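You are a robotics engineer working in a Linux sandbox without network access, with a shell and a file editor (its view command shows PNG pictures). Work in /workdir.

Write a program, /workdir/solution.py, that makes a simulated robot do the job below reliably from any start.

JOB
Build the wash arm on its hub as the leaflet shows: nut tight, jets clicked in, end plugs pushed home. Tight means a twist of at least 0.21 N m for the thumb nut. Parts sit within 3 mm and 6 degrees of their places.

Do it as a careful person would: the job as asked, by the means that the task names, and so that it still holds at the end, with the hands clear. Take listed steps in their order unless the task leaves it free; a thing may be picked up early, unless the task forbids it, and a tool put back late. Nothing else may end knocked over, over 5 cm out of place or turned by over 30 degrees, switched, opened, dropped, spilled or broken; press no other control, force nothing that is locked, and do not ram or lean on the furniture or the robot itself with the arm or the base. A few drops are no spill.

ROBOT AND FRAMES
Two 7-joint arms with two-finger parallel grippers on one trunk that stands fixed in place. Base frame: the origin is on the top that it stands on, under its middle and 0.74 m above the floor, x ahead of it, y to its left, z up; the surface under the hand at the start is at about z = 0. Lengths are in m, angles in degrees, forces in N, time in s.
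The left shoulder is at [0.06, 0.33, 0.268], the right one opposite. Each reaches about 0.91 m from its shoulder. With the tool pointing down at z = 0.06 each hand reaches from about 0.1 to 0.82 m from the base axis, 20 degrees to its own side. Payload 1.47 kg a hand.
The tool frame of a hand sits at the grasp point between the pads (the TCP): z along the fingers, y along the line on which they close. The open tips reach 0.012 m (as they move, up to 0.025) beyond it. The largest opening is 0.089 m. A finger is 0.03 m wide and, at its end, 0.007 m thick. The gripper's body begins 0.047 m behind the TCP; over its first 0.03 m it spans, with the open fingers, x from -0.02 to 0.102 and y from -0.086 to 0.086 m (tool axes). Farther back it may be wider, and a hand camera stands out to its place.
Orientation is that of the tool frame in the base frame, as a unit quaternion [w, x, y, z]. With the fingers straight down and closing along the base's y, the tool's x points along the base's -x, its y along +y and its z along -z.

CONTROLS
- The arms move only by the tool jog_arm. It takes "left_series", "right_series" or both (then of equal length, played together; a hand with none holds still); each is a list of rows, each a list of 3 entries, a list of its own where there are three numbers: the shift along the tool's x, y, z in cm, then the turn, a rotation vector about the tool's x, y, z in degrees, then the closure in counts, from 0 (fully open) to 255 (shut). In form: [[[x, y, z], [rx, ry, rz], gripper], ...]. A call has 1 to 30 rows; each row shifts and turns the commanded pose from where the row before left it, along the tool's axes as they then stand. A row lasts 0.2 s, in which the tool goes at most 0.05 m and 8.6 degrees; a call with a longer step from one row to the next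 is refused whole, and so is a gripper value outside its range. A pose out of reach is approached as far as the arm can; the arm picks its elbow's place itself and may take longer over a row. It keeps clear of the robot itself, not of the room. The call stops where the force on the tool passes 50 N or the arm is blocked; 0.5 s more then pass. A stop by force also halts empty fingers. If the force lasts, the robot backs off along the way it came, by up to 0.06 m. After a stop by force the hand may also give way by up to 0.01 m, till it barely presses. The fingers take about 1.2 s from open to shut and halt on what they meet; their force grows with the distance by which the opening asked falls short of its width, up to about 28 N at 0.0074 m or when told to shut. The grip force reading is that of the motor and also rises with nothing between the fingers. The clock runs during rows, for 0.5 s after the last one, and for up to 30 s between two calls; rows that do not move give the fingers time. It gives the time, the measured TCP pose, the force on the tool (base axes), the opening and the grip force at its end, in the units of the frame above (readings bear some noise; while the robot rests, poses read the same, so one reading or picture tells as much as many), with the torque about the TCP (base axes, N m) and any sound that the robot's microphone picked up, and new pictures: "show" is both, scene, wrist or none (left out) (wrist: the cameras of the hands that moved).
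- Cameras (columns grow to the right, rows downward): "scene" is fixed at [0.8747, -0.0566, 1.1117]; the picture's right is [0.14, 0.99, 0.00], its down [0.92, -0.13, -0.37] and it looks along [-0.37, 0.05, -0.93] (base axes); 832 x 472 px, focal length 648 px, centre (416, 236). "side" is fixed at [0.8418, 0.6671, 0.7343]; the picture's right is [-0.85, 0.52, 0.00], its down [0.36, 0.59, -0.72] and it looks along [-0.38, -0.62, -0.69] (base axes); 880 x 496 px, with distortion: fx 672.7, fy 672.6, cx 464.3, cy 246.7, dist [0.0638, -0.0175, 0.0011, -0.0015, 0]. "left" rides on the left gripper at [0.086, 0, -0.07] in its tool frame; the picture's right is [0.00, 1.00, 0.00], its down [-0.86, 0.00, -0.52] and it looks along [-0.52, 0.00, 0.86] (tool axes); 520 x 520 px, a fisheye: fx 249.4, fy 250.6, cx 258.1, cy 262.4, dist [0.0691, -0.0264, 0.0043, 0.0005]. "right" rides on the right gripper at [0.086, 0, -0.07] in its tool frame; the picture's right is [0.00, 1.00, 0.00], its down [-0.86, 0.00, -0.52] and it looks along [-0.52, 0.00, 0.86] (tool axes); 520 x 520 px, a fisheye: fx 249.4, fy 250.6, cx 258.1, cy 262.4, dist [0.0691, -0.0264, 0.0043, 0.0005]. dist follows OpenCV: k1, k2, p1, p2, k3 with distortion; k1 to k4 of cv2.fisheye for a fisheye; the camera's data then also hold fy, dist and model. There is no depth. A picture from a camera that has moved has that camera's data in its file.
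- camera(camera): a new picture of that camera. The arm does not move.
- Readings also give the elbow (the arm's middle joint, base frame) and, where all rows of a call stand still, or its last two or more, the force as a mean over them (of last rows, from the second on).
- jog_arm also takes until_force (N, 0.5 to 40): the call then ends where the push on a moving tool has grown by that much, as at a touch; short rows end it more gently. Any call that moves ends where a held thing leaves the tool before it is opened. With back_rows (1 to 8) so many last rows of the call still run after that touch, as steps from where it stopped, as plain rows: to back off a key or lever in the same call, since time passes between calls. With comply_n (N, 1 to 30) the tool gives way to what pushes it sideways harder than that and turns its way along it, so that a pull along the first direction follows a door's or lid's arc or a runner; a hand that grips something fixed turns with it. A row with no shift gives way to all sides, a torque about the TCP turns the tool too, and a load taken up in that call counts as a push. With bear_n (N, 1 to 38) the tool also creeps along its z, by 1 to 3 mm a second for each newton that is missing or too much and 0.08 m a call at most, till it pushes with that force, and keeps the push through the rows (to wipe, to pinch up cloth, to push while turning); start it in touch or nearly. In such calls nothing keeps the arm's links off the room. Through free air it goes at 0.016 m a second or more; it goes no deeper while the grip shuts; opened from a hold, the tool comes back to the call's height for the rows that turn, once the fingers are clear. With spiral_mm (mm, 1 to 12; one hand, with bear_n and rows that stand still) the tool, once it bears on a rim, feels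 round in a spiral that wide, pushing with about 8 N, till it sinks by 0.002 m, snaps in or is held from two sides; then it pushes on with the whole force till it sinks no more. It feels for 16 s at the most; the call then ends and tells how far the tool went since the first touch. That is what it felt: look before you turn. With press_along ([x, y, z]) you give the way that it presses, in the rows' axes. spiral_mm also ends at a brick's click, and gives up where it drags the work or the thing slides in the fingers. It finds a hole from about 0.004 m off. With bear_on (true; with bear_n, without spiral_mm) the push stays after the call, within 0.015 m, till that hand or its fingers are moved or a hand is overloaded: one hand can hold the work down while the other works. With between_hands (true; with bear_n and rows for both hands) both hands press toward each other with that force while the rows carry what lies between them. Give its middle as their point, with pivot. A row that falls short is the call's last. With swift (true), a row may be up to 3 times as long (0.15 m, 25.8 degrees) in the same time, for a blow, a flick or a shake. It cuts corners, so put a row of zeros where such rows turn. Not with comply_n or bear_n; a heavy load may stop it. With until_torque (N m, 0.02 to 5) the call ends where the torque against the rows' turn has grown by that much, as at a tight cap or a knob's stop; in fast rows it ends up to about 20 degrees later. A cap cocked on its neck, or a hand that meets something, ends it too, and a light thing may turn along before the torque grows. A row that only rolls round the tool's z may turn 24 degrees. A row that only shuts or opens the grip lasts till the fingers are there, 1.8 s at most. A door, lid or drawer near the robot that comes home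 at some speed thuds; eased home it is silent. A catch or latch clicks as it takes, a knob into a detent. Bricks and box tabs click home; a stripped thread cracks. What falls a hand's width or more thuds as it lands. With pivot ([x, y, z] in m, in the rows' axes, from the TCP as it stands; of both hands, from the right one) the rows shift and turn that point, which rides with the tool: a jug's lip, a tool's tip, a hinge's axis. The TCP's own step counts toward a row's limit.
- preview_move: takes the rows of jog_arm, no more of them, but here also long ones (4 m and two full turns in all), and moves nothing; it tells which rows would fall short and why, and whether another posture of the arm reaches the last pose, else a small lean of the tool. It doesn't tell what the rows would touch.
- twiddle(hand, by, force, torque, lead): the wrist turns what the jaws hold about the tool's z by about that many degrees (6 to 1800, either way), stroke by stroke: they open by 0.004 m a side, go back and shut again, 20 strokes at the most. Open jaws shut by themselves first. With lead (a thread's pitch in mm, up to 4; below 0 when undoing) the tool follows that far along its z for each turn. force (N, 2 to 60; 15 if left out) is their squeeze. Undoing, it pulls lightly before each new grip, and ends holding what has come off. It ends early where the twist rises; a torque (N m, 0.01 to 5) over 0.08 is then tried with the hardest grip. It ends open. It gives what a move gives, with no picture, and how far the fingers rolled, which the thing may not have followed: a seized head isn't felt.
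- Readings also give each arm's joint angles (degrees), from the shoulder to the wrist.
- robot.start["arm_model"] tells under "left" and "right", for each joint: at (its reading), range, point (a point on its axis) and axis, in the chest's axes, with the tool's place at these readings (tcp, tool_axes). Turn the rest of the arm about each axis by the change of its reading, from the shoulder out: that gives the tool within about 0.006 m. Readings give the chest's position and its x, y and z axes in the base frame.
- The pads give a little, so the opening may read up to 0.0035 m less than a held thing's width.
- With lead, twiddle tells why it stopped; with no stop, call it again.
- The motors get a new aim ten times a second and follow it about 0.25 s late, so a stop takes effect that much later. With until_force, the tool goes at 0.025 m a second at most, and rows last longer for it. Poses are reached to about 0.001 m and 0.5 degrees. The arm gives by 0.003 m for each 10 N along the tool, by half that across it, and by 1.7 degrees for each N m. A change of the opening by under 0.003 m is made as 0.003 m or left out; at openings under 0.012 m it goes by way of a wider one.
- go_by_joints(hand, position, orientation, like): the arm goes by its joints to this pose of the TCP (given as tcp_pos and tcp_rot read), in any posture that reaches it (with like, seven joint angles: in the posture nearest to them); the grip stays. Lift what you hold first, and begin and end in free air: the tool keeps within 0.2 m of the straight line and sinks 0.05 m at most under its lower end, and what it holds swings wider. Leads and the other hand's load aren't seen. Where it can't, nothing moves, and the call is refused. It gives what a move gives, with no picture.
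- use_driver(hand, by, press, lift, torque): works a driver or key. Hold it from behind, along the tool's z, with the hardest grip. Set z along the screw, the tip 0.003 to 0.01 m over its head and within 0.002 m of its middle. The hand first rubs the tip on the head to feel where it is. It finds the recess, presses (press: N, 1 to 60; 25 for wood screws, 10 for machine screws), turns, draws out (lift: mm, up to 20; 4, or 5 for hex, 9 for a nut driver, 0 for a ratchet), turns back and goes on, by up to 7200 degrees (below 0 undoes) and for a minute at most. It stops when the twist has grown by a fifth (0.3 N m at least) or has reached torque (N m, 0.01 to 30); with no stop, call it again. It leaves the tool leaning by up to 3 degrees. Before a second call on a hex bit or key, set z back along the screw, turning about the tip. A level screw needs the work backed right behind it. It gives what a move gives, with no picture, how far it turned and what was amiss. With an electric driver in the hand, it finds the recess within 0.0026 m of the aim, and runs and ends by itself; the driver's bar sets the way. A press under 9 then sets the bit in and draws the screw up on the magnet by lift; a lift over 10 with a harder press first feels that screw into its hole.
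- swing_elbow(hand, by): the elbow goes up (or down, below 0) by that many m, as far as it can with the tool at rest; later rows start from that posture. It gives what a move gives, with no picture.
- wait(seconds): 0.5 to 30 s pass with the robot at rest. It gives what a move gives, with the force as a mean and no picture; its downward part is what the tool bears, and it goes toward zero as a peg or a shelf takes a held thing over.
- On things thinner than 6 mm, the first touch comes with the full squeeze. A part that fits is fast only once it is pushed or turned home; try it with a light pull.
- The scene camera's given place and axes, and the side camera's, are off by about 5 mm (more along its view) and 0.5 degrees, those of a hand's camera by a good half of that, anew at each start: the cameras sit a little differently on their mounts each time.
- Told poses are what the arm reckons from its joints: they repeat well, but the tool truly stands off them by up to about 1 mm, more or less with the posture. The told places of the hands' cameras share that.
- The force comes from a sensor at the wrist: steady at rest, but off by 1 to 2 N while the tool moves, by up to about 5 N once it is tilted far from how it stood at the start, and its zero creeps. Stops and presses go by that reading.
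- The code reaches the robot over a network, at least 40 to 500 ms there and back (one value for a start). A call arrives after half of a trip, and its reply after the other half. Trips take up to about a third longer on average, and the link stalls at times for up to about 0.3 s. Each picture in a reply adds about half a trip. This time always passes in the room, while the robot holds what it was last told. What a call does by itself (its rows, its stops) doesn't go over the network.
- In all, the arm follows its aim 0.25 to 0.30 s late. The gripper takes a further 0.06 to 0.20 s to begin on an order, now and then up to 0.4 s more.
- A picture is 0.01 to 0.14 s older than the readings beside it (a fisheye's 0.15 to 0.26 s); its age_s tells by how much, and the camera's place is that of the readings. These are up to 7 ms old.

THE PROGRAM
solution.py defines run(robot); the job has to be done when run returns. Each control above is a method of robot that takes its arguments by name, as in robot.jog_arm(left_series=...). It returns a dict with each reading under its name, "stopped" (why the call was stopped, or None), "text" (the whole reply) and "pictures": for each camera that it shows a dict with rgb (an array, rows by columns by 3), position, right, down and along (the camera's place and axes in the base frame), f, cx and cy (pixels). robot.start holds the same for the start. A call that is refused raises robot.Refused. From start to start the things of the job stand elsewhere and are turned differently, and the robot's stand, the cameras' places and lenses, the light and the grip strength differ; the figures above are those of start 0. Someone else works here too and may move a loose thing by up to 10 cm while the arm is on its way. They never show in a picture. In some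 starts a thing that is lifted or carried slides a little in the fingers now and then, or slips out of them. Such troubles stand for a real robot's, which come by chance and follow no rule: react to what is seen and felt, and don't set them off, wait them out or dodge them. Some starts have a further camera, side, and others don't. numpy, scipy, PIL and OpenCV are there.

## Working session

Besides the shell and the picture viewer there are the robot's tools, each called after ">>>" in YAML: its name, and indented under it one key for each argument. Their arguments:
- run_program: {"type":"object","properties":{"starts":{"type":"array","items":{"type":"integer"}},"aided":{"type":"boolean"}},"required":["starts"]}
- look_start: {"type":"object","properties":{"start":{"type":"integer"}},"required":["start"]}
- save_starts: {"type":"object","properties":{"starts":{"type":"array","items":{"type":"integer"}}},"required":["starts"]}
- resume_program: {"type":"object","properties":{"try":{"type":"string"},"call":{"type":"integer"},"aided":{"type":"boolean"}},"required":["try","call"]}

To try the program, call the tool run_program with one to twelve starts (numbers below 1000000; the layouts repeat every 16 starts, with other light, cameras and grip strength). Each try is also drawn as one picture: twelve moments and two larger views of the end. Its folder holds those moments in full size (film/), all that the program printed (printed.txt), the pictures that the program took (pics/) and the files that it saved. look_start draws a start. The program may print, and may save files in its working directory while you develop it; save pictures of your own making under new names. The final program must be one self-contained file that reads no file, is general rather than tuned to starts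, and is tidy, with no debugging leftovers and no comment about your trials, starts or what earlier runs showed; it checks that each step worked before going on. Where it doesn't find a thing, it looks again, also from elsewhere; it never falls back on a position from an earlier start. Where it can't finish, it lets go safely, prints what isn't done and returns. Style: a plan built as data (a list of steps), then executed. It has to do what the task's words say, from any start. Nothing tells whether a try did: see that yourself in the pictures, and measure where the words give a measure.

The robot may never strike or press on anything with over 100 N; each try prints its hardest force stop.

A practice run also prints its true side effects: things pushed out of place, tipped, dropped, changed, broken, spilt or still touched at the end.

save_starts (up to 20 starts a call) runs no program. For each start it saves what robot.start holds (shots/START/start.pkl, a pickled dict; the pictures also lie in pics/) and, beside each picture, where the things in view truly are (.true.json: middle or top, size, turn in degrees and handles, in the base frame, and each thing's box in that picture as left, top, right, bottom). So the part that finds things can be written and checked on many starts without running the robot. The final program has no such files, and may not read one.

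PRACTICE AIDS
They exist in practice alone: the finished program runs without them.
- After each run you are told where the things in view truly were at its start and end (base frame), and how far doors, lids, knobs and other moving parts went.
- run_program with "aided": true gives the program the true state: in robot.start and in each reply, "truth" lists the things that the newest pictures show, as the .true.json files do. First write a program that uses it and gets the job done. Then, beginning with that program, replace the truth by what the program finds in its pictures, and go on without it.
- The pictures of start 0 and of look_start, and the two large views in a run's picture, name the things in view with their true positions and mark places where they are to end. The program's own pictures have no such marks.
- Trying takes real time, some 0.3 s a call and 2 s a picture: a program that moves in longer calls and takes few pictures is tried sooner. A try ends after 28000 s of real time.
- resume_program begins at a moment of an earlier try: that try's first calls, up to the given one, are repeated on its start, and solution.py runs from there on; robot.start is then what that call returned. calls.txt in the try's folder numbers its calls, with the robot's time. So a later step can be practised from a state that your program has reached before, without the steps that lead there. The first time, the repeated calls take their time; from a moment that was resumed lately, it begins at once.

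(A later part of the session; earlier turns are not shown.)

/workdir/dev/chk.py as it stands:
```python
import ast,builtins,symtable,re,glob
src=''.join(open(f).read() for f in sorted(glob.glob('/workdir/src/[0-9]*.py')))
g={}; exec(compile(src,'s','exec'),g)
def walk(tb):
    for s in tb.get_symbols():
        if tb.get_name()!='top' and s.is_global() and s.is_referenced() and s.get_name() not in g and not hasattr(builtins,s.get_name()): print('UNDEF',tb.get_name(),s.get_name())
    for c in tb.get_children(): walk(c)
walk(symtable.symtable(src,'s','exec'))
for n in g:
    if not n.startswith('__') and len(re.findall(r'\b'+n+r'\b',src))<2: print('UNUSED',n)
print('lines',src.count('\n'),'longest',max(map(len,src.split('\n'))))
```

>>> run_program:
  starts: [4000,4002,5008,5009,5010,5011,5013,5000,5002,5004,5006,5007]
  aided: false

```text
start 4000: the program ran to its end; ended at 1314 s after 595 calls; force stops 0; side effects: none; picture: runs/049_start4000/film.png
truly, at the start (base frame, m): wash arm hub middle [0.424, -0.094, 0.047], turned 121.0 degrees; bearing ring middle [0.461, 0.228, 0.023], turned -36.0 degrees; wash arm middle [0.529, -0.385, 0.025], turned 52.0 degrees; end plug middle [0.4, 0.195, 0.029], turned -90.0 degrees; end plug middle [0.4, 0.265, 0.029], turned 90.0 degrees; brass spacer middle [0.586, 0.138, 0.014], turned -51.0 degrees; blue jet middle [0.565, 0.23, 0.021], turned 90.0 degrees; blue jet middle [0.434, 0.132, 0.008], turned -117.0 degrees; red jet middle [0.565, 0.18, 0.021], turned 90.0 degrees; blue jet middle [0.568, 0.329, 0.008], turned 121.0 degrees; blue jet middle [0.611, 0.298, 0.008], turned -80.0 degrees; red jet middle [0.515, 0.18, 0.021], turned 90.0 degrees; thumb nut middle [0.46, 0.285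, 0.027], turned 90.0 degrees; blue saucer middle [0.38, 0.5, 0.018], turned 90.0 degrees; green drying board middle [0.48, 0.23, 0.013], turned 90.0 degrees; wash arm leaflet middle [0.181, -0.032, 0.133], turned 96.0 degrees
truly, at the end (base frame, m): wash arm hub middle [0.425, -0.091, 0.047], turned 121.0 degrees; bearing ring middle [0.425, -0.091, 0.035], turned -34.0 degrees; wash arm middle [0.426, -0.091, 0.055], turned 69.0 degrees; end plug middle [0.366, -0.245, 0.055], turned -111.0 degrees; end plug middle [0.485, 0.063, 0.055], turned 69.0 degrees; brass spacer middle [0.425, -0.09, 0.076], turned 52.0 degrees; blue jet middle [0.458, -0.008, 0.069], turned -17.0 degrees; blue jet middle [0.408, -0.136, 0.069], turned -56.0 degrees; red jet middle [0.473, 0.03, 0.069], turned 161.0 degrees; blue jet middle [0.443, -0.046, 0.069], turned 115.0 degrees; blue jet middle [0.393, -0.174, 0.069], turned -31.0 degrees; red jet middle [0.378, -0.212, 0.069], turned -8.0 degrees; thumb nut middle [0.425, -0.091, 0.088], turned 118.0 degrees
The wash arm is built.

start 4002: the program ran to its end; ended at 1613 s after 669 calls; force stops 0; side effects: none; picture: runs/049_start4002/film.png
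truly, at the start (base frame, m): wash arm hub middle [0.539, -0.129, 0.047], turned -32.0 degrees; bearing ring middle [0.529, 0.17, 0.023], turned -67.0 degrees; wash arm middle [0.527, -0.401, 0.025], turned 52.0 degrees; end plug middle [0.4, 0.195, 0.029], turned -90.0 degrees; end plug middle [0.4, 0.265, 0.029], turned 90.0 degrees; brass spacer middle [0.516, 0.324, 0.014], turned -150.0 degrees; blue jet middle [0.348, 0.3, 0.008], turned -37.0 degrees; blue jet middle [0.608, 0.225, 0.008], turned 46.0 degrees; red jet middle [0.611, 0.134, 0.008], turned -74.0 degrees; blue jet middle [0.611, 0.299, 0.008], turned -4.0 degrees; blue jet middle [0.565, 0.28, 0.021], turned 90.0 degrees; red jet middle [0.604, 0.178, 0.008], turned -84.0 degrees; thumb nut middle [0.512, 0.27, 0.027], turned 169.0 degrees; green drying board middle [0.48, 0.23, 0.013], turned 90.0 degrees; blue saucer middle [0.38, 0.5, 0.018], turned 90.0 degrees; glass holder middle [0.26, 0.497, 0.035], turned 90.0 degrees
truly, at the end (base frame, m): wash arm hub middle [0.539, -0.129, 0.047], turned -32.0 degrees; bearing ring middle [0.539, -0.13, 0.035], turned -68.0 degrees; wash arm middle [0.539, -0.129, 0.055], turned -49.0 degrees; end plug middle [0.647, -0.254, 0.055], turned -49.0 degrees; end plug middle [0.431, -0.004, 0.055], turned 131.0 degrees; brass spacer middle [0.539, -0.129, 0.076], turned -164.0 degrees; blue jet middle [0.597, -0.196, 0.069], turned 22.0 degrees; blue jet middle [0.481, -0.062, 0.069], turned -23.0 degrees; red jet middle [0.454, -0.031, 0.069], turned 67.0 degrees; blue jet middle [0.57, -0.165, 0.069], turned -1.0 degrees; blue jet middle [0.507, -0.093, 0.069], turned -114.0 degrees; red jet middle [0.624, -0.227, 0.069], turned 77.0 degrees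; thumb nut middle [0.539, -0.129, 0.088], turned 126.0 degrees
The wash arm is built.

start 5008: the program ran to its end; ended at 1500 s after 632 calls; force stops 0; side effects: none; picture: runs/049_start5008/film.png
truly, at the start (base frame, m): wash arm hub middle [0.424, -0.094, 0.047], turned 121.0 degrees; bearing ring middle [0.461, 0.228, 0.023], turned -36.0 degrees; wash arm middle [0.529, -0.385, 0.025], turned 52.0 degrees; end plug middle [0.4, 0.195, 0.029], turned -90.0 degrees; end plug middle [0.4, 0.265, 0.029], turned 90.0 degrees; brass spacer middle [0.586, 0.138, 0.014], turned -51.0 degrees; blue jet middle [0.565, 0.23, 0.021], turned 90.0 degrees; blue jet middle [0.434, 0.132, 0.008], turned -117.0 degrees; red jet middle [0.565, 0.18, 0.021], turned 90.0 degrees; blue jet middle [0.568, 0.329, 0.008], turned 121.0 degrees; blue jet middle [0.611, 0.298, 0.008], turned -80.0 degrees; red jet middle [0.515, 0.18, 0.021], turned 90.0 degrees; thumb nut middle [0.46, 0.285, 0.027], turned 90.0 degrees; blue saucer middle [0.38, 0.5, 0.018], turned 90.0 degrees; green drying board middle [0.48, 0.23, 0.013], turned 90.0 degrees; glass holder middle [0.26, 0.497, 0.035], turned 90.0 degrees
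truly, at the end (base frame, m): wash arm hub middle [0.424, -0.094, 0.047], turned 121.0 degrees; bearing ring middle [0.424, -0.095, 0.035], turned -35.0 degrees; wash arm middle [0.424, -0.094, 0.055], turned 68.0 degrees; end plug middle [0.363, -0.247, 0.055], turned -112.0 degrees; end plug middle [0.486, 0.059, 0.055], turned 68.0 degrees; brass spacer middle [0.424, -0.095, 0.076], turned -164.0 degrees; blue jet middle [0.458, -0.012, 0.069], turned -17.0 degrees; blue jet middle [0.406, -0.139, 0.069], turned -61.0 degrees; red jet middle [0.376, -0.215, 0.069], turned 35.0 degrees; blue jet middle [0.442, -0.05, 0.069], turned 114.0 degrees; blue jet middle [0.391, -0.177, 0.069], turned 36.0 degrees; red jet middle [0.473, 0.026, 0.069], turned 161.0 degrees; thumb nut middle [0.424, -0.094, 0.088], turned -47.0 degrees
Could not fit the middle jet on the second side: the fingers met something on their way to the blue jet.
Could not fit the middle jet on the second side: the fingers met something on their way to the blue jet.
The wash arm is built.

start 5009: the program ran to its end; ended at 1497 s after 654 calls; force stops 0; side effects: none; picture: runs/049_start5009/film.png
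truly, at the start (base frame, m): wash arm hub middle [0.515, -0.067, 0.047], turned 101.0 degrees; bearing ring middle [0.46, 0.175, 0.023], turned 90.0 degrees; wash arm middle [0.558, -0.404, 0.026], turned -87.0 degrees; end plug middle [0.4, 0.195, 0.029], turned -90.0 degrees; end plug middle [0.4, 0.265, 0.029], turned 90.0 degrees; brass spacer middle [0.488, 0.225, 0.022], turned 6.0 degrees; blue jet middle [0.565, 0.23, 0.021], turned 90.0 degrees; blue jet middle [0.611, 0.201, 0.008], turned 116.0 degrees; red jet middle [0.552, 0.132, 0.008], turned 59.0 degrees; blue jet middle [0.61, 0.296, 0.008], turned -128.0 degrees; blue jet middle [0.565, 0.28, 0.021], turned 90.0 degrees; red jet middle [0.515, 0.18, 0.021], turned 90.0 degrees; thumb nut middle [0.46, 0.285, 0.027], turned 90.0 degrees; wash arm leaflet middle [0.203, -0.02, 0.133], turned 95.0 degrees; blue saucer middle [0.38, 0.5, 0.018], turned 90.0 degrees; green drying board middle [0.48, 0.23, 0.013], turned 90.0 degrees
truly, at the end (base frame, m): wash arm hub middle [0.515, -0.067, 0.047], turned 101.0 degrees; bearing ring middle [0.515, -0.066, 0.035], turned 92.0 degrees; wash arm middle [0.515, -0.067, 0.055], turned 35.0 degrees; end plug middle [0.38, -0.161, 0.055], turned -145.0 degrees; end plug middle [0.65, 0.028, 0.055], turned 35.0 degrees; brass spacer middle [0.514, -0.067, 0.076], turned -3.0 degrees; blue jet middle [0.476, -0.094, 0.069], turned 154.0 degrees; blue jet middle [0.588, -0.016, 0.069], turned -50.0 degrees; red jet middle [0.408, -0.141, 0.069], turned -16.0 degrees; blue jet middle [0.442, -0.118, 0.069], turned -59.0 degrees; blue jet middle [0.554, -0.039, 0.069], turned 140.0 degrees; red jet middle [0.621, 0.008, 0.069], turned 0.0 degrees; thumb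 nut middle [0.515, -0.067, 0.088], turned 77.0 degrees
Could not push both end plugs home: the hub is not where it was.
The wash arm is built.

start 5010: the program ran to its end; ended at 1882 s after 696 calls; force stops 0; side effects: none; picture: runs/049_start5010/film.png
truly, at the start (base frame, m): wash arm hub middle [0.539, -0.129, 0.047], turned -32.0 degrees; bearing ring middle [0.529, 0.17, 0.023], turned -67.0 degrees; wash arm middle [0.527, -0.401, 0.025], turned 52.0 degrees; end plug middle [0.4, 0.195, 0.029], turned -90.0 degrees; end plug middle [0.4, 0.265, 0.029], turned 90.0 degrees; brass spacer middle [0.516, 0.324, 0.014], turned -150.0 degrees; blue jet middle [0.348, 0.3, 0.008], turned -37.0 degrees; blue jet middle [0.608, 0.225, 0.008], turned 46.0 degrees; red jet middle [0.611, 0.134, 0.008], turned -74.0 degrees; blue jet middle [0.611, 0.299, 0.008], turned -4.0 degrees; blue jet middle [0.565, 0.28, 0.021], turned 90.0 degrees; red jet middle [0.604, 0.178, 0.008], turned -84.0 degrees; thumb nut middle [0.512, 0.27, 0.027], turned 169.0 degrees; wash arm leaflet middle [0.184, -0.017, 0.133], turned 84.0 degrees; green drying board middle [0.48, 0.23, 0.013], turned 90.0 degrees
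truly, at the end (base frame, m): wash arm hub middle [0.538, -0.129, 0.047], turned -32.0 degrees; bearing ring middle [0.538, -0.129, 0.035], turned -69.0 degrees; wash arm middle [0.538, -0.129, 0.055], turned 58.0 degrees; end plug middle [0.449, -0.268, 0.055], turned -122.0 degrees; end plug middle [0.626, 0.01, 0.055], turned 58.0 degrees; brass spacer middle [0.537, -0.129, 0.076], turned -167.0 degrees; blue jet middle [0.586, -0.054, 0.069], turned 153.0 degrees; blue jet middle [0.49, -0.204, 0.069], turned -15.0 degrees; red jet middle [0.608, -0.019, 0.069], turned 99.0 degrees; blue jet middle [0.563, -0.089, 0.069], turned 119.0 degrees; blue jet middle [0.512, -0.17, 0.069], turned -4.0 degrees; red jet middle [0.468, -0.239, 0.069], turned -63.0 degrees; thumb nut middle [0.538, -0.129, 0.088], turned 135.0 degrees
Could not fit the middle jet on the first side: the blue jet slipped out of the fingers.
Could not fit the middle jet on the first side: the blue jet slipped out of the fingers.
The wash arm is built.

start 5011: the program ran to its end; ended at 1663 s after 672 calls; force stops 0; side effects: none; picture: runs/049_start5011/film.png
truly, at the start (base frame, m): wash arm hub middle [0.442, -0.501, 0.047], turned 78.0 degrees; bearing ring middle [0.416, -0.3, 0.023], turned -156.0 degrees; wash arm middle [0.485, -0.86, 0.025], turned 80.0 degrees; end plug middle [0.35, -0.255, 0.029], turned -90.0 degrees; end plug middle [0.35, -0.185, 0.029], turned 90.0 degrees; brass spacer middle [0.471, -0.312, 0.015], turned -76.0 degrees; blue jet middle [0.515, -0.22, 0.021], turned 90.0 degrees; blue jet middle [0.465, -0.22, 0.021], turned 90.0 degrees; red jet middle [0.557, -0.294, 0.011], turned -77.0 degrees; blue jet middle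 [0.559, -0.15, 0.008], turned 66.0 degrees; blue jet middle [0.515, -0.17, 0.021], turned 90.0 degrees; red jet middle [0.528, -0.319, 0.008], turned -76.0 degrees; thumb nut middle [0.37, -0.122, 0.013], turned 73.0 degrees; blue saucer middle [0.33, 0.05, 0.018], turned 90.0 degrees; green drying board middle [0.43, -0.22, 0.013], turned 90.0 degrees; red napkin middle [0.482, 0.227, 0.028], its own corners [[0.503, 0.197, 0.001], [0.484, 0.351, 0.001], [0.386, 0.163, 0.027], [0.468, 0.078, 0.009]], 21% lying open
truly, at the end (base frame, m): wash arm hub middle [0.442, -0.501, 0.047], turned 78.0 degrees; bearing ring middle [0.442, -0.501, 0.035], turned -144.0 degrees; wash arm middle [0.442, -0.5, 0.055], turned -91.0 degrees; end plug middle [0.439, -0.665, 0.055], turned -91.0 degrees; end plug middle [0.445, -0.336, 0.055], turned 89.0 degrees; brass spacer middle [0.442, -0.501, 0.076], turned -112.0 degrees; blue jet middle [0.443, -0.411, 0.069], turned 180.0 degrees; blue jet middle [0.443, -0.452, 0.069], turned -178.0 degrees; red jet middle [0.439, -0.63, 0.069], turned 46.0 degrees; blue jet middle [0.44, -0.589, 0.069], turned 6.0 degrees; blue jet middle [0.441, -0.548, 0.069], turned 176.0 degrees; red jet middle [0.444, -0.371, 0.069], turned 164.0 degrees; thumb nut middle [0.442, -0.501, 0.088], turned 42.0 degrees
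Could not fit the wash arm: the arm slipped out of the fingers.
Could not fit the outer jet on the second side: the red jet slipped out of the fingers.
The wash arm is built.

start 5013: the program ran to its end; ended at 1691 s after 700 calls; force stops 0; side effects: none; picture: runs/049_start5013/film.png
truly, at the start (base frame, m): wash arm hub middle [0.451, -0.071, 0.047], turned 14.0 degrees; bearing ring middle [0.46, 0.175, 0.023], turned 90.0 degrees; wash arm middle [0.595, -0.41, 0.026], turned -137.0 degrees; end plug middle [0.407, 0.147, 0.029], turned 6.0 degrees; end plug middle [0.401, 0.284, 0.028], turned 69.0 degrees; brass spacer middle [0.46, 0.23, 0.022], turned 90.0 degrees; blue jet middle [0.565, 0.28, 0.021], turned 131.0 degrees; blue jet middle [0.54, 0.127, 0.008], turned 59.0 degrees; red jet middle [0.671, 0.143, 0.008], turned 5.0 degrees; blue jet middle [0.515, 0.28, 0.021], turned 90.0 degrees; blue jet middle [0.613, 0.281, 0.008], turned 144.0 degrees; red jet middle [0.606, 0.194, 0.008], turned 71.0 degrees; thumb nut middle [0.46, 0.285, 0.027], turned 90.0 degrees; wash arm leaflet middle [0.205, -0.008, 0.133], turned 90.0 degrees; glass holder middle [0.26, 0.497, 0.035], turned 90.0 degrees; green drying board middle [0.48, 0.23, 0.013], turned 90.0 degrees
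truly, at the end (base frame, m): wash arm hub middle [0.451, -0.072, 0.047], turned 14.0 degrees; bearing ring middle [0.451, -0.072, 0.035], turned 83.0 degrees; wash arm middle [0.451, -0.072, 0.055], turned -63.0 degrees; end plug middle [0.526, -0.219, 0.055], turned -63.0 degrees; end plug middle [0.377, 0.075, 0.055], turned 117.0 degrees; brass spacer middle [0.451, -0.073, 0.076], turned 34.0 degrees; blue jet middle [0.473, -0.115, 0.069], turned 67.0 degrees; blue jet middle [0.411, 0.007, 0.069], turned 6.0 degrees; red jet middle [0.393, 0.044, 0.069], turned -130.0 degrees; blue jet middle [0.43, -0.029, 0.069], turned 44.0 degrees; blue jet middle [0.491, -0.152, 0.069], turned -113.0 degrees; red jet middle [0.51, -0.188, 0.069], turned -129.0 degrees; thumb nut middle [0.451, -0.072, 0.088], turned 35.0 degrees
Could not fit the brass spacer: the spacer slipped out of the fingers.
The wash arm is built.

start 5000: the program ran to its end; ended at 1721 s after 744 calls; force stops 0; side effects: none; picture: runs/049_start5000/film.png
truly, at the start (base frame, m): wash arm hub middle [0.493, -0.096, 0.047], turned 93.0 degrees; bearing ring middle [0.46, 0.175, 0.023], turned 90.0 degrees; wash arm middle [0.536, -0.409, 0.026], turned -72.0 degrees; end plug middle [0.4, 0.195, 0.029], turned -90.0 degrees; end plug middle [0.4, 0.265, 0.029], turned 90.0 degrees; brass spacer middle [0.441, 0.285, 0.022], turned 98.0 degrees; blue jet middle [0.509, 0.33, 0.008], turned 94.0 degrees; blue jet middle [0.548, 0.128, 0.008], turned 173.0 degrees; red jet middle [0.404, 0.089, 0.008], turned 102.0 degrees; blue jet middle [0.546, 0.325, 0.008], turned -176.0 degrees; blue jet middle [0.606, 0.272, 0.008], turned -105.0 degrees; red jet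 middle [0.607, 0.16, 0.008], turned 30.0 degrees; thumb nut middle [0.351, 0.315, 0.012], turned 42.0 degrees; wash arm leaflet middle [0.2, 0.011, 0.133], turned 99.0 degrees; green drying board middle [0.48, 0.23, 0.013], turned 90.0 degrees; blue saucer middle [0.38, 0.5, 0.018], turned 90.0 degrees
truly, at the end (base frame, m): wash arm hub middle [0.493, -0.096, 0.047], turned 93.0 degrees; bearing ring middle [0.493, -0.096, 0.035], turned 89.0 degrees; wash arm middle [0.493, -0.096, 0.055], turned 52.0 degrees; end plug middle [0.391, -0.225, 0.055], turned -128.0 degrees; end plug middle [0.596, 0.033, 0.055], turned 52.0 degrees; brass spacer middle [0.493, -0.096, 0.076], turned 97.0 degrees; blue jet middle [0.523, -0.058, 0.069], turned 123.0 degrees; blue jet middle [0.463, -0.134, 0.069], turned -47.0 degrees; red jet middle [0.574, 0.006, 0.069], turned -88.0 degrees; blue jet middle [0.549, -0.026, 0.069], turned -79.0 degrees; blue jet middle [0.438, -0.166, 0.069], turned -51.0 degrees; red jet middle [0.412, -0.198, 0.069], turned 127.0 degrees; thumb nut middle [0.493, -0.096, 0.088], turned 71.0 degrees
Could not fit the thumb nut: the nut slipped out of the fingers.
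Could not fit the inner jet on the second side: the blue jet slipped out of the fingers.
Could not fit the middle jet on the second side: the blue jet slipped out of the fingers.
The wash arm is built.

start 5002: the program ran to its end; ended at 1554 s after 684 calls; force stops 0; side effects: none; picture: runs/049_start5002/film.png
truly, at the start (base frame, m): wash arm hub middle [0.484, -0.496, 0.047], turned 92.0 degrees; bearing ring middle [0.41, -0.223, 0.023], turned 167.0 degrees; wash arm middle [0.398, -0.766, 0.025], turned 43.0 degrees; end plug middle [0.344, -0.242, 0.029], turned -18.0 degrees; end plug middle [0.35, -0.185, 0.029], turned 90.0 degrees; brass spacer middle [0.473, -0.127, 0.014], turned 54.0 degrees; blue jet middle [0.558, -0.214, 0.008], turned 160.0 degrees; blue jet middle [0.408, -0.314, 0.008], turned 1.0 degrees; red jet middle [0.515, -0.27, 0.021], turned 90.0 degrees; blue jet middle [0.465, -0.17, 0.021], turned 90.0 degrees; blue jet middle [0.302, -0.122, 0.008], turned -146.0 degrees; red jet middle [0.465, -0.27, 0.021], turned 90.0 degrees; thumb nut middle [0.41, -0.165, 0.027], turned 90.0 degrees; blue saucer middle [0.33, 0.05, 0.018], turned 90.0 degrees; green drying board middle [0.43, -0.22, 0.013], turned 90.0 degrees; red napkin middle [0.482, 0.227, 0.028], its own corners [[0.503, 0.197, 0.001], [0.484, 0.351, 0.001], [0.386, 0.163, 0.027], [0.468, 0.078, 0.009]], 21% lying open
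truly, at the end (base frame, m): wash arm hub middle [0.483, -0.497, 0.047], turned 92.0 degrees; bearing ring middle [0.483, -0.497, 0.035], turned 166.0 degrees; wash arm middle [0.484, -0.497, 0.055], turned 95.0 degrees; end plug middle [0.497, -0.661, 0.055], turned -85.0 degrees; end plug middle [0.471, -0.332, 0.055], turned 95.0 degrees; brass spacer middle [0.484, -0.497, 0.076], turned 22.0 degrees; blue jet middle [0.477, -0.408, 0.069], turned -172.0 degrees; blue jet middle [0.487, -0.545, 0.069], turned 35.0 degrees; red jet middle [0.494, -0.626, 0.069], turned -177.0 degrees; blue jet middle [0.491, -0.586, 0.069], turned 116.0 degrees; blue jet middle [0.48, -0.449, 0.069], turned -127.0 degrees; red jet middle [0.473, -0.367, 0.069], turned -159.0 degrees; thumb nut middle [0.483, -0.497, 0.088], turned 84.0 degrees
Could not fit the brass spacer: the spacer slipped out of the fingers.
Could not fit the inner jet on the first side: the blue jet slipped out of the fingers.
Could not fit the inner jet on the second side: the blue jet slipped out of the fingers.
The wash arm is built.

start 5004: the program ran to its end; ended at 1855 s after 779 calls; force stops 0; side effects: none; picture: runs/049_start5004/film.png
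truly, at the start (base frame, m): wash arm hub middle [0.432, -0.05, 0.047], turned -136.0 degrees; bearing ring middle [0.462, 0.133, 0.014], turned 71.0 degrees; wash arm middle [0.536, -0.403, 0.026], turned -78.0 degrees; end plug middle [0.4, 0.195, 0.029], turned -90.0 degrees; end plug middle [0.4, 0.265, 0.029], turned 90.0 degrees; brass spacer middle [0.402, 0.324, 0.013], turned 12.0 degrees; blue jet middle [0.589, 0.327, 0.008], turned 36.0 degrees; blue jet middle [0.515, 0.23, 0.021], turned 90.0 degrees; red jet middle [0.607, 0.179, 0.008], turned 6.0 degrees; blue jet middle [0.488, 0.333, 0.008], turned -77.0 degrees; blue jet middle [0.565, 0.28, 0.021], turned 90.0 degrees; red jet middle [0.53, 0.132, 0.008], turned 165.0 degrees; thumb nut middle [0.46, 0.285, 0.027], turned 90.0 degrees; wash arm leaflet middle [0.187, 0.016, 0.133], turned 92.0 degrees; green drying board middle [0.48, 0.23, 0.013], turned 90.0 degrees; glass holder middle [0.26, 0.497, 0.035], turned 90.0 degrees
truly, at the end (base frame, m): wash arm hub middle [0.465, -0.091, 0.047], turned -136.0 degrees; bearing ring middle [0.465, -0.091, 0.035], turned -16.0 degrees; wash arm middle [0.464, -0.091, 0.055], turned -50.0 degrees; end plug middle [0.571, -0.217, 0.055], turned -50.0 degrees; end plug middle [0.357, 0.035, 0.055], turned 130.0 degrees; brass spacer middle [0.465, -0.09, 0.076], turned 58.0 degrees; blue jet middle [0.522, -0.159, 0.069], turned -165.0 degrees; blue jet middle [0.433, -0.054, 0.069], turned 38.0 degrees; red jet middle [0.548, -0.19, 0.069], turned 23.0 degrees; blue jet middle [0.407, -0.023, 0.069], turned -105.0 degrees; blue jet middle [0.495, -0.127, 0.069], turned 43.0 degrees; red jet middle [0.38, 0.008, 0.069], turned -150.0 degrees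; thumb nut middle [0.465, -0.091, 0.088], turned 67.0 degrees
Could not fit the inner jet on the second side: no hand can get there.
Could not fit the outer jet on the second side: the red jet slipped out of the fingers.
Could not push both end plugs home: the hub is not where it was.
Could not push both end plugs home: the hub is not where it was.
The wash arm is built.

start 5006: the program ran to its end; ended at 2332 s after 882 calls; force stops 0; side effects: none; picture: runs/049_start5006/film.png
truly, at the start (base frame, m): wash arm hub middle [0.425, -0.048, 0.047], turned 21.0 degrees; bearing ring middle [0.46, 0.175, 0.023], turned 90.0 degrees; wash arm middle [0.505, -0.376, 0.026], turned 161.0 degrees; end plug middle [0.4, 0.195, 0.029], turned -90.0 degrees; end plug middle [0.4, 0.265, 0.029], turned 90.0 degrees; brass spacer middle [0.494, 0.273, 0.022], turned -158.0 degrees; blue jet middle [0.565, 0.23, 0.021], turned 90.0 degrees; blue jet middle [0.515, 0.23, 0.021], turned 90.0 degrees; red jet middle [0.508, 0.127, 0.008], turned 158.0 degrees; blue jet middle [0.503, 0.333, 0.008], turned -126.0 degrees; blue jet middle [0.565, 0.28, 0.021], turned 90.0 degrees; red jet middle [0.515, 0.18, 0.021], turned 90.0 degrees; thumb nut middle [0.441, 0.334, 0.015], turned -179.0 degrees; wash arm leaflet middle [0.159, -0.009, 0.133], turned 91.0 degrees; green drying board middle [0.48, 0.23, 0.013], turned 90.0 degrees; blue saucer middle [0.38, 0.5, 0.018], turned 90.0 degrees
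truly, at the end (base frame, m): wash arm hub middle [0.425, -0.048, 0.047], turned 21.0 degrees; bearing ring middle [0.425, -0.049, 0.035], turned 90.0 degrees; wash arm middle [0.425, -0.048, 0.055], turned 122.0 degrees; end plug middle [0.513, -0.188, 0.055], turned -58.0 degrees; end plug middle [0.337, 0.091, 0.055], turned 122.0 degrees; brass spacer middle [0.425, -0.048, 0.076], turned -158.0 degrees; blue jet middle [0.4, -0.008, 0.069], turned 32.0 degrees; blue jet middle [0.473, -0.123, 0.069], turned 34.0 degrees; red jet middle [0.356, 0.062, 0.069], turned -154.0 degrees; blue jet middle [0.378, 0.027, 0.069], turned -155.0 degrees; blue jet middle [0.451, -0.089, 0.069], turned 35.0 degrees; red jet middle [0.495, -0.158, 0.069], turned 34.0 degrees; thumb nut middle [0.425, -0.048, 0.088], turned 168.0 degrees
Could not fit the thumb nut: the nut slipped out of the fingers.
Could not fit the thumb nut: the nut slipped out of the fingers.
Could not fit the first end plug: the plug slipped out of the fingers.
Could not fit the second end plug: the plug cannot be taken the right way.
Could not fit the second end plug: the plug slipped out of the fingers.
Could not fit the second end plug: the plug slipped out of the fingers.
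The wash arm is built.

start 5007: the program ran to its end; ended at 1622 s after 685 calls; force stops 0; side effects: none; picture: runs/049_start5007/film.png
truly, at the start (base frame, m): wash arm hub middle [0.403, -0.489, 0.047], turned -143.0 degrees; bearing ring middle [0.562, -0.277, 0.013], turned 89.0 degrees; wash arm middle [0.481, -0.78, 0.025], turned -132.0 degrees; end plug middle [0.359, -0.291, 0.029], turned 85.0 degrees; end plug middle [0.344, -0.173, 0.029], turned 178.0 degrees; brass spacer middle [0.54, -0.23, 0.022], turned 89.0 degrees; blue jet middle [0.3, -0.225, 0.008], turned -19.0 degrees; blue jet middle [0.393, -0.118, 0.008], turned 0.0 degrees; red jet middle [0.515, -0.27, 0.021], turned 90.0 degrees; blue jet middle [0.465, -0.17, 0.021], turned 90.0 degrees; blue jet middle [0.515, -0.17, 0.021], turned 90.0 degrees; red jet middle [0.509, -0.322, 0.008], turned 26.0 degrees; thumb nut middle [0.328, -0.122, 0.013], turned -176.0 degrees; blue saucer middle [0.33, 0.05, 0.018], turned 90.0 degrees; green drying board middle [0.43, -0.22, 0.013], turned 90.0 degrees; glass holder middle [0.21, 0.047, 0.035], turned 90.0 degrees
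truly, at the end (base frame, m): wash arm hub middle [0.403, -0.49, 0.047], turned -143.0 degrees; bearing ring middle [0.403, -0.49, 0.035], turned 8.0 degrees; wash arm middle [0.403, -0.489, 0.055], turned -75.0 degrees; end plug middle [0.359, -0.33, 0.055], turned 105.0 degrees; end plug middle [0.446, -0.649, 0.055], turned -75.0 degrees; brass spacer middle [0.402, -0.49, 0.076], turned 47.0 degrees; blue jet middle [0.39, -0.443, 0.069], turned -11.0 degrees; blue jet middle [0.426, -0.575, 0.069], turned 8.0 degrees; red jet middle [0.437, -0.615, 0.069], turned 30.0 degrees; blue jet middle [0.415, -0.536, 0.069], turned 25.0 degrees; blue jet middle [0.379, -0.404, 0.069], turned 15.0 degrees; red jet middle [0.369, -0.364, 0.069], turned 169.0 degrees; thumb nut middle [0.403, -0.49, 0.088], turned -142.0 degrees
Could not fit the inner jet on the second side: the blue jet slipped out of the fingers.
Could not fit the second end plug: the plug slipped out of the fingers.
The wash arm is built.
```

```bash
cd /workdir && cmp solution.py snap/solution_049_plain.py && echo same && python3 -m py_compile solution.py && echo compiles && wc -l solution.py && python3 dev/chk.py 2>&1 | tail -5; ls -d runs/049_* ; ls runs/049_start5004* | head -30; grep -nE "open\(|np\.load|pickle|imread|imwrite|truth" solution.py | head
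```

```text
same
compiles
2475 solution.py
lines 2475 longest 144
runs/049_start4000
runs/049_start4002
runs/049_start5000
runs/049_start5002
runs/049_start5004
runs/049_start5006
runs/049_start5007
runs/049_start5008
runs/049_start5009
runs/049_start5010
runs/049_start5011
runs/049_start5013
calls.txt
film
film.png
pics
printed.txt
solution.py
```

View /workdir/runs/049_start5004/film.png

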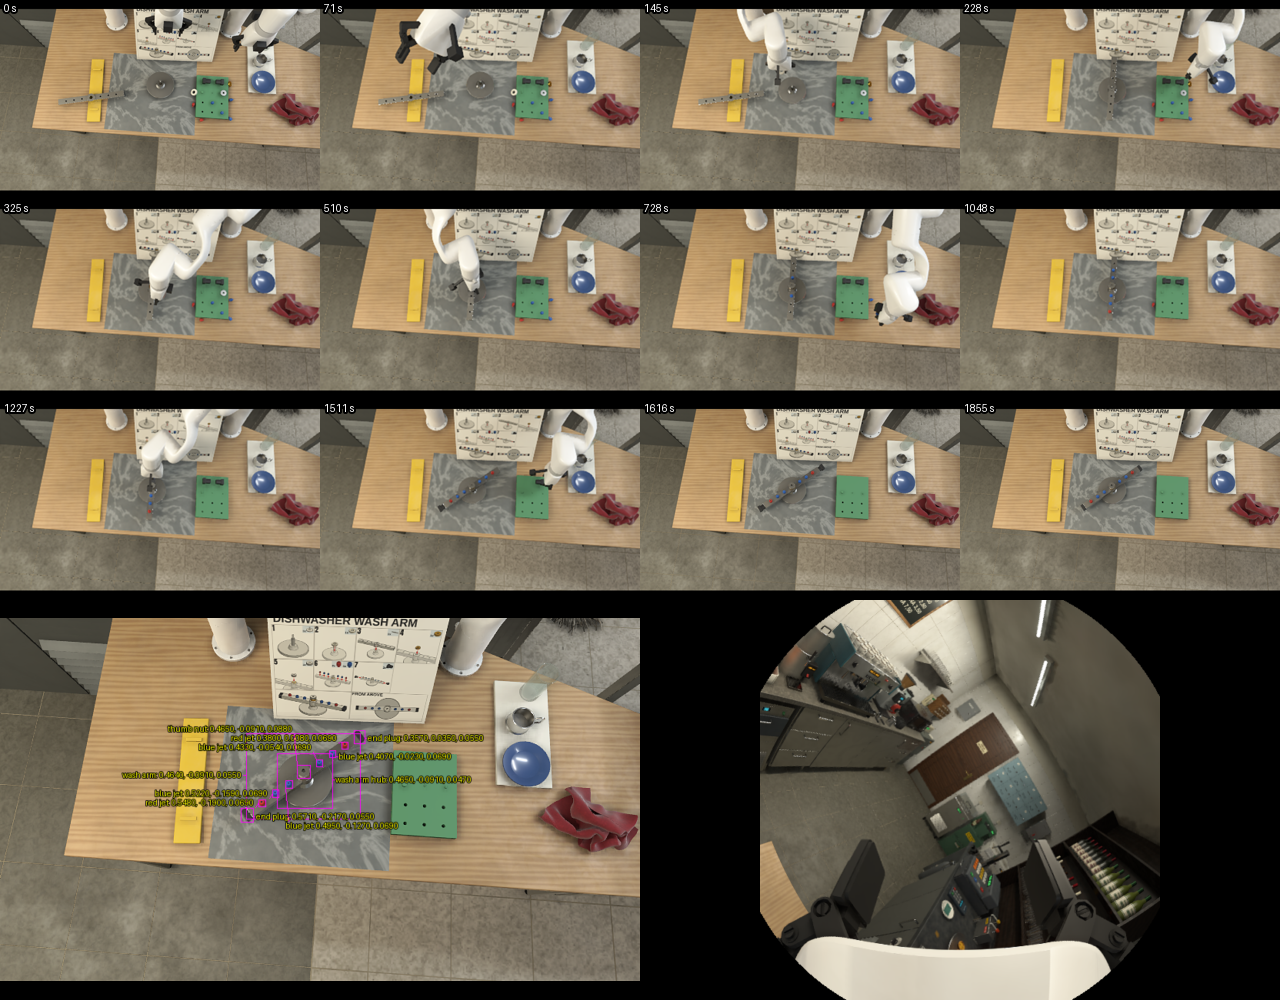

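```bash
cd /workdir && for d in runs/049_start*; do echo "== $d"; cmp $d/solution.py solution.py && cat $d/printed.txt | cut -c1-170; done
```

```text
== runs/049_start4000
The wash arm is built.
== runs/049_start4002
The wash arm is built.
== runs/049_start5000
Could not fit the thumb nut: the nut slipped out of the fingers.
Could not fit the inner jet on the second side: the blue jet slipped out of the fingers.
Could not fit the middle jet on the second side: the blue jet slipped out of the fingers.
The wash arm is built.
== runs/049_start5002
Could not fit the brass spacer: the spacer slipped out of the fingers.
Could not fit the inner jet on the first side: the blue jet slipped out of the fingers.
Could not fit the inner jet on the second side: the blue jet slipped out of the fingers.
The wash arm is built.
== runs/049_start5004
Could not fit the inner jet on the second side: no hand can get there.
Could not fit the outer jet on the second side: the red jet slipped out of the fingers.
Could not push both end plugs home: the hub is not where it was.
Could not push both end plugs home: the hub is not where it was.
The wash arm is built.
== runs/049_start5006
Could not fit the thumb nut: the nut slipped out of the fingers.
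Could not fit the thumb nut: the nut slipped out of the fingers.
Could not fit the first end plug: the plug slipped out of the fingers.
Could not fit the second end plug: the plug cannot be taken the right way.
Could not fit the second end plug: the plug slipped out of the fingers.
Could not fit the second end plug: the plug slipped out of the fingers.
The wash arm is built.
== runs/049_start5007
Could not fit the inner jet on the second side: the blue jet slipped out of the fingers.
Could not fit the second end plug: the plug slipped out of the fingers.
The wash arm is built.
== runs/049_start5008
Could not fit the middle jet on the second side: the fingers met something on their way to the blue jet.
Could not fit the middle jet on the second side: the fingers met something on their way to the blue jet.
The wash arm is built.
== runs/049_start5009
Could not push both end plugs home: the hub is not where it was.
The wash arm is built.
== runs/049_start5010
Could not fit the middle jet on the first side: the blue jet slipped out of the fingers.
Could not fit the middle jet on the first side: the blue jet slipped out of the fingers.
The wash arm is built.
== runs/049_start5011
Could not fit the wash arm: the arm slipped out of the fingers.
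Could not fit the outer jet on the second side: the red jet slipped out of the fingers.
The wash arm is built.
== runs/049_start5013
Could not fit the brass spacer: the spacer slipped out of the fingers.
The wash arm is built.
```

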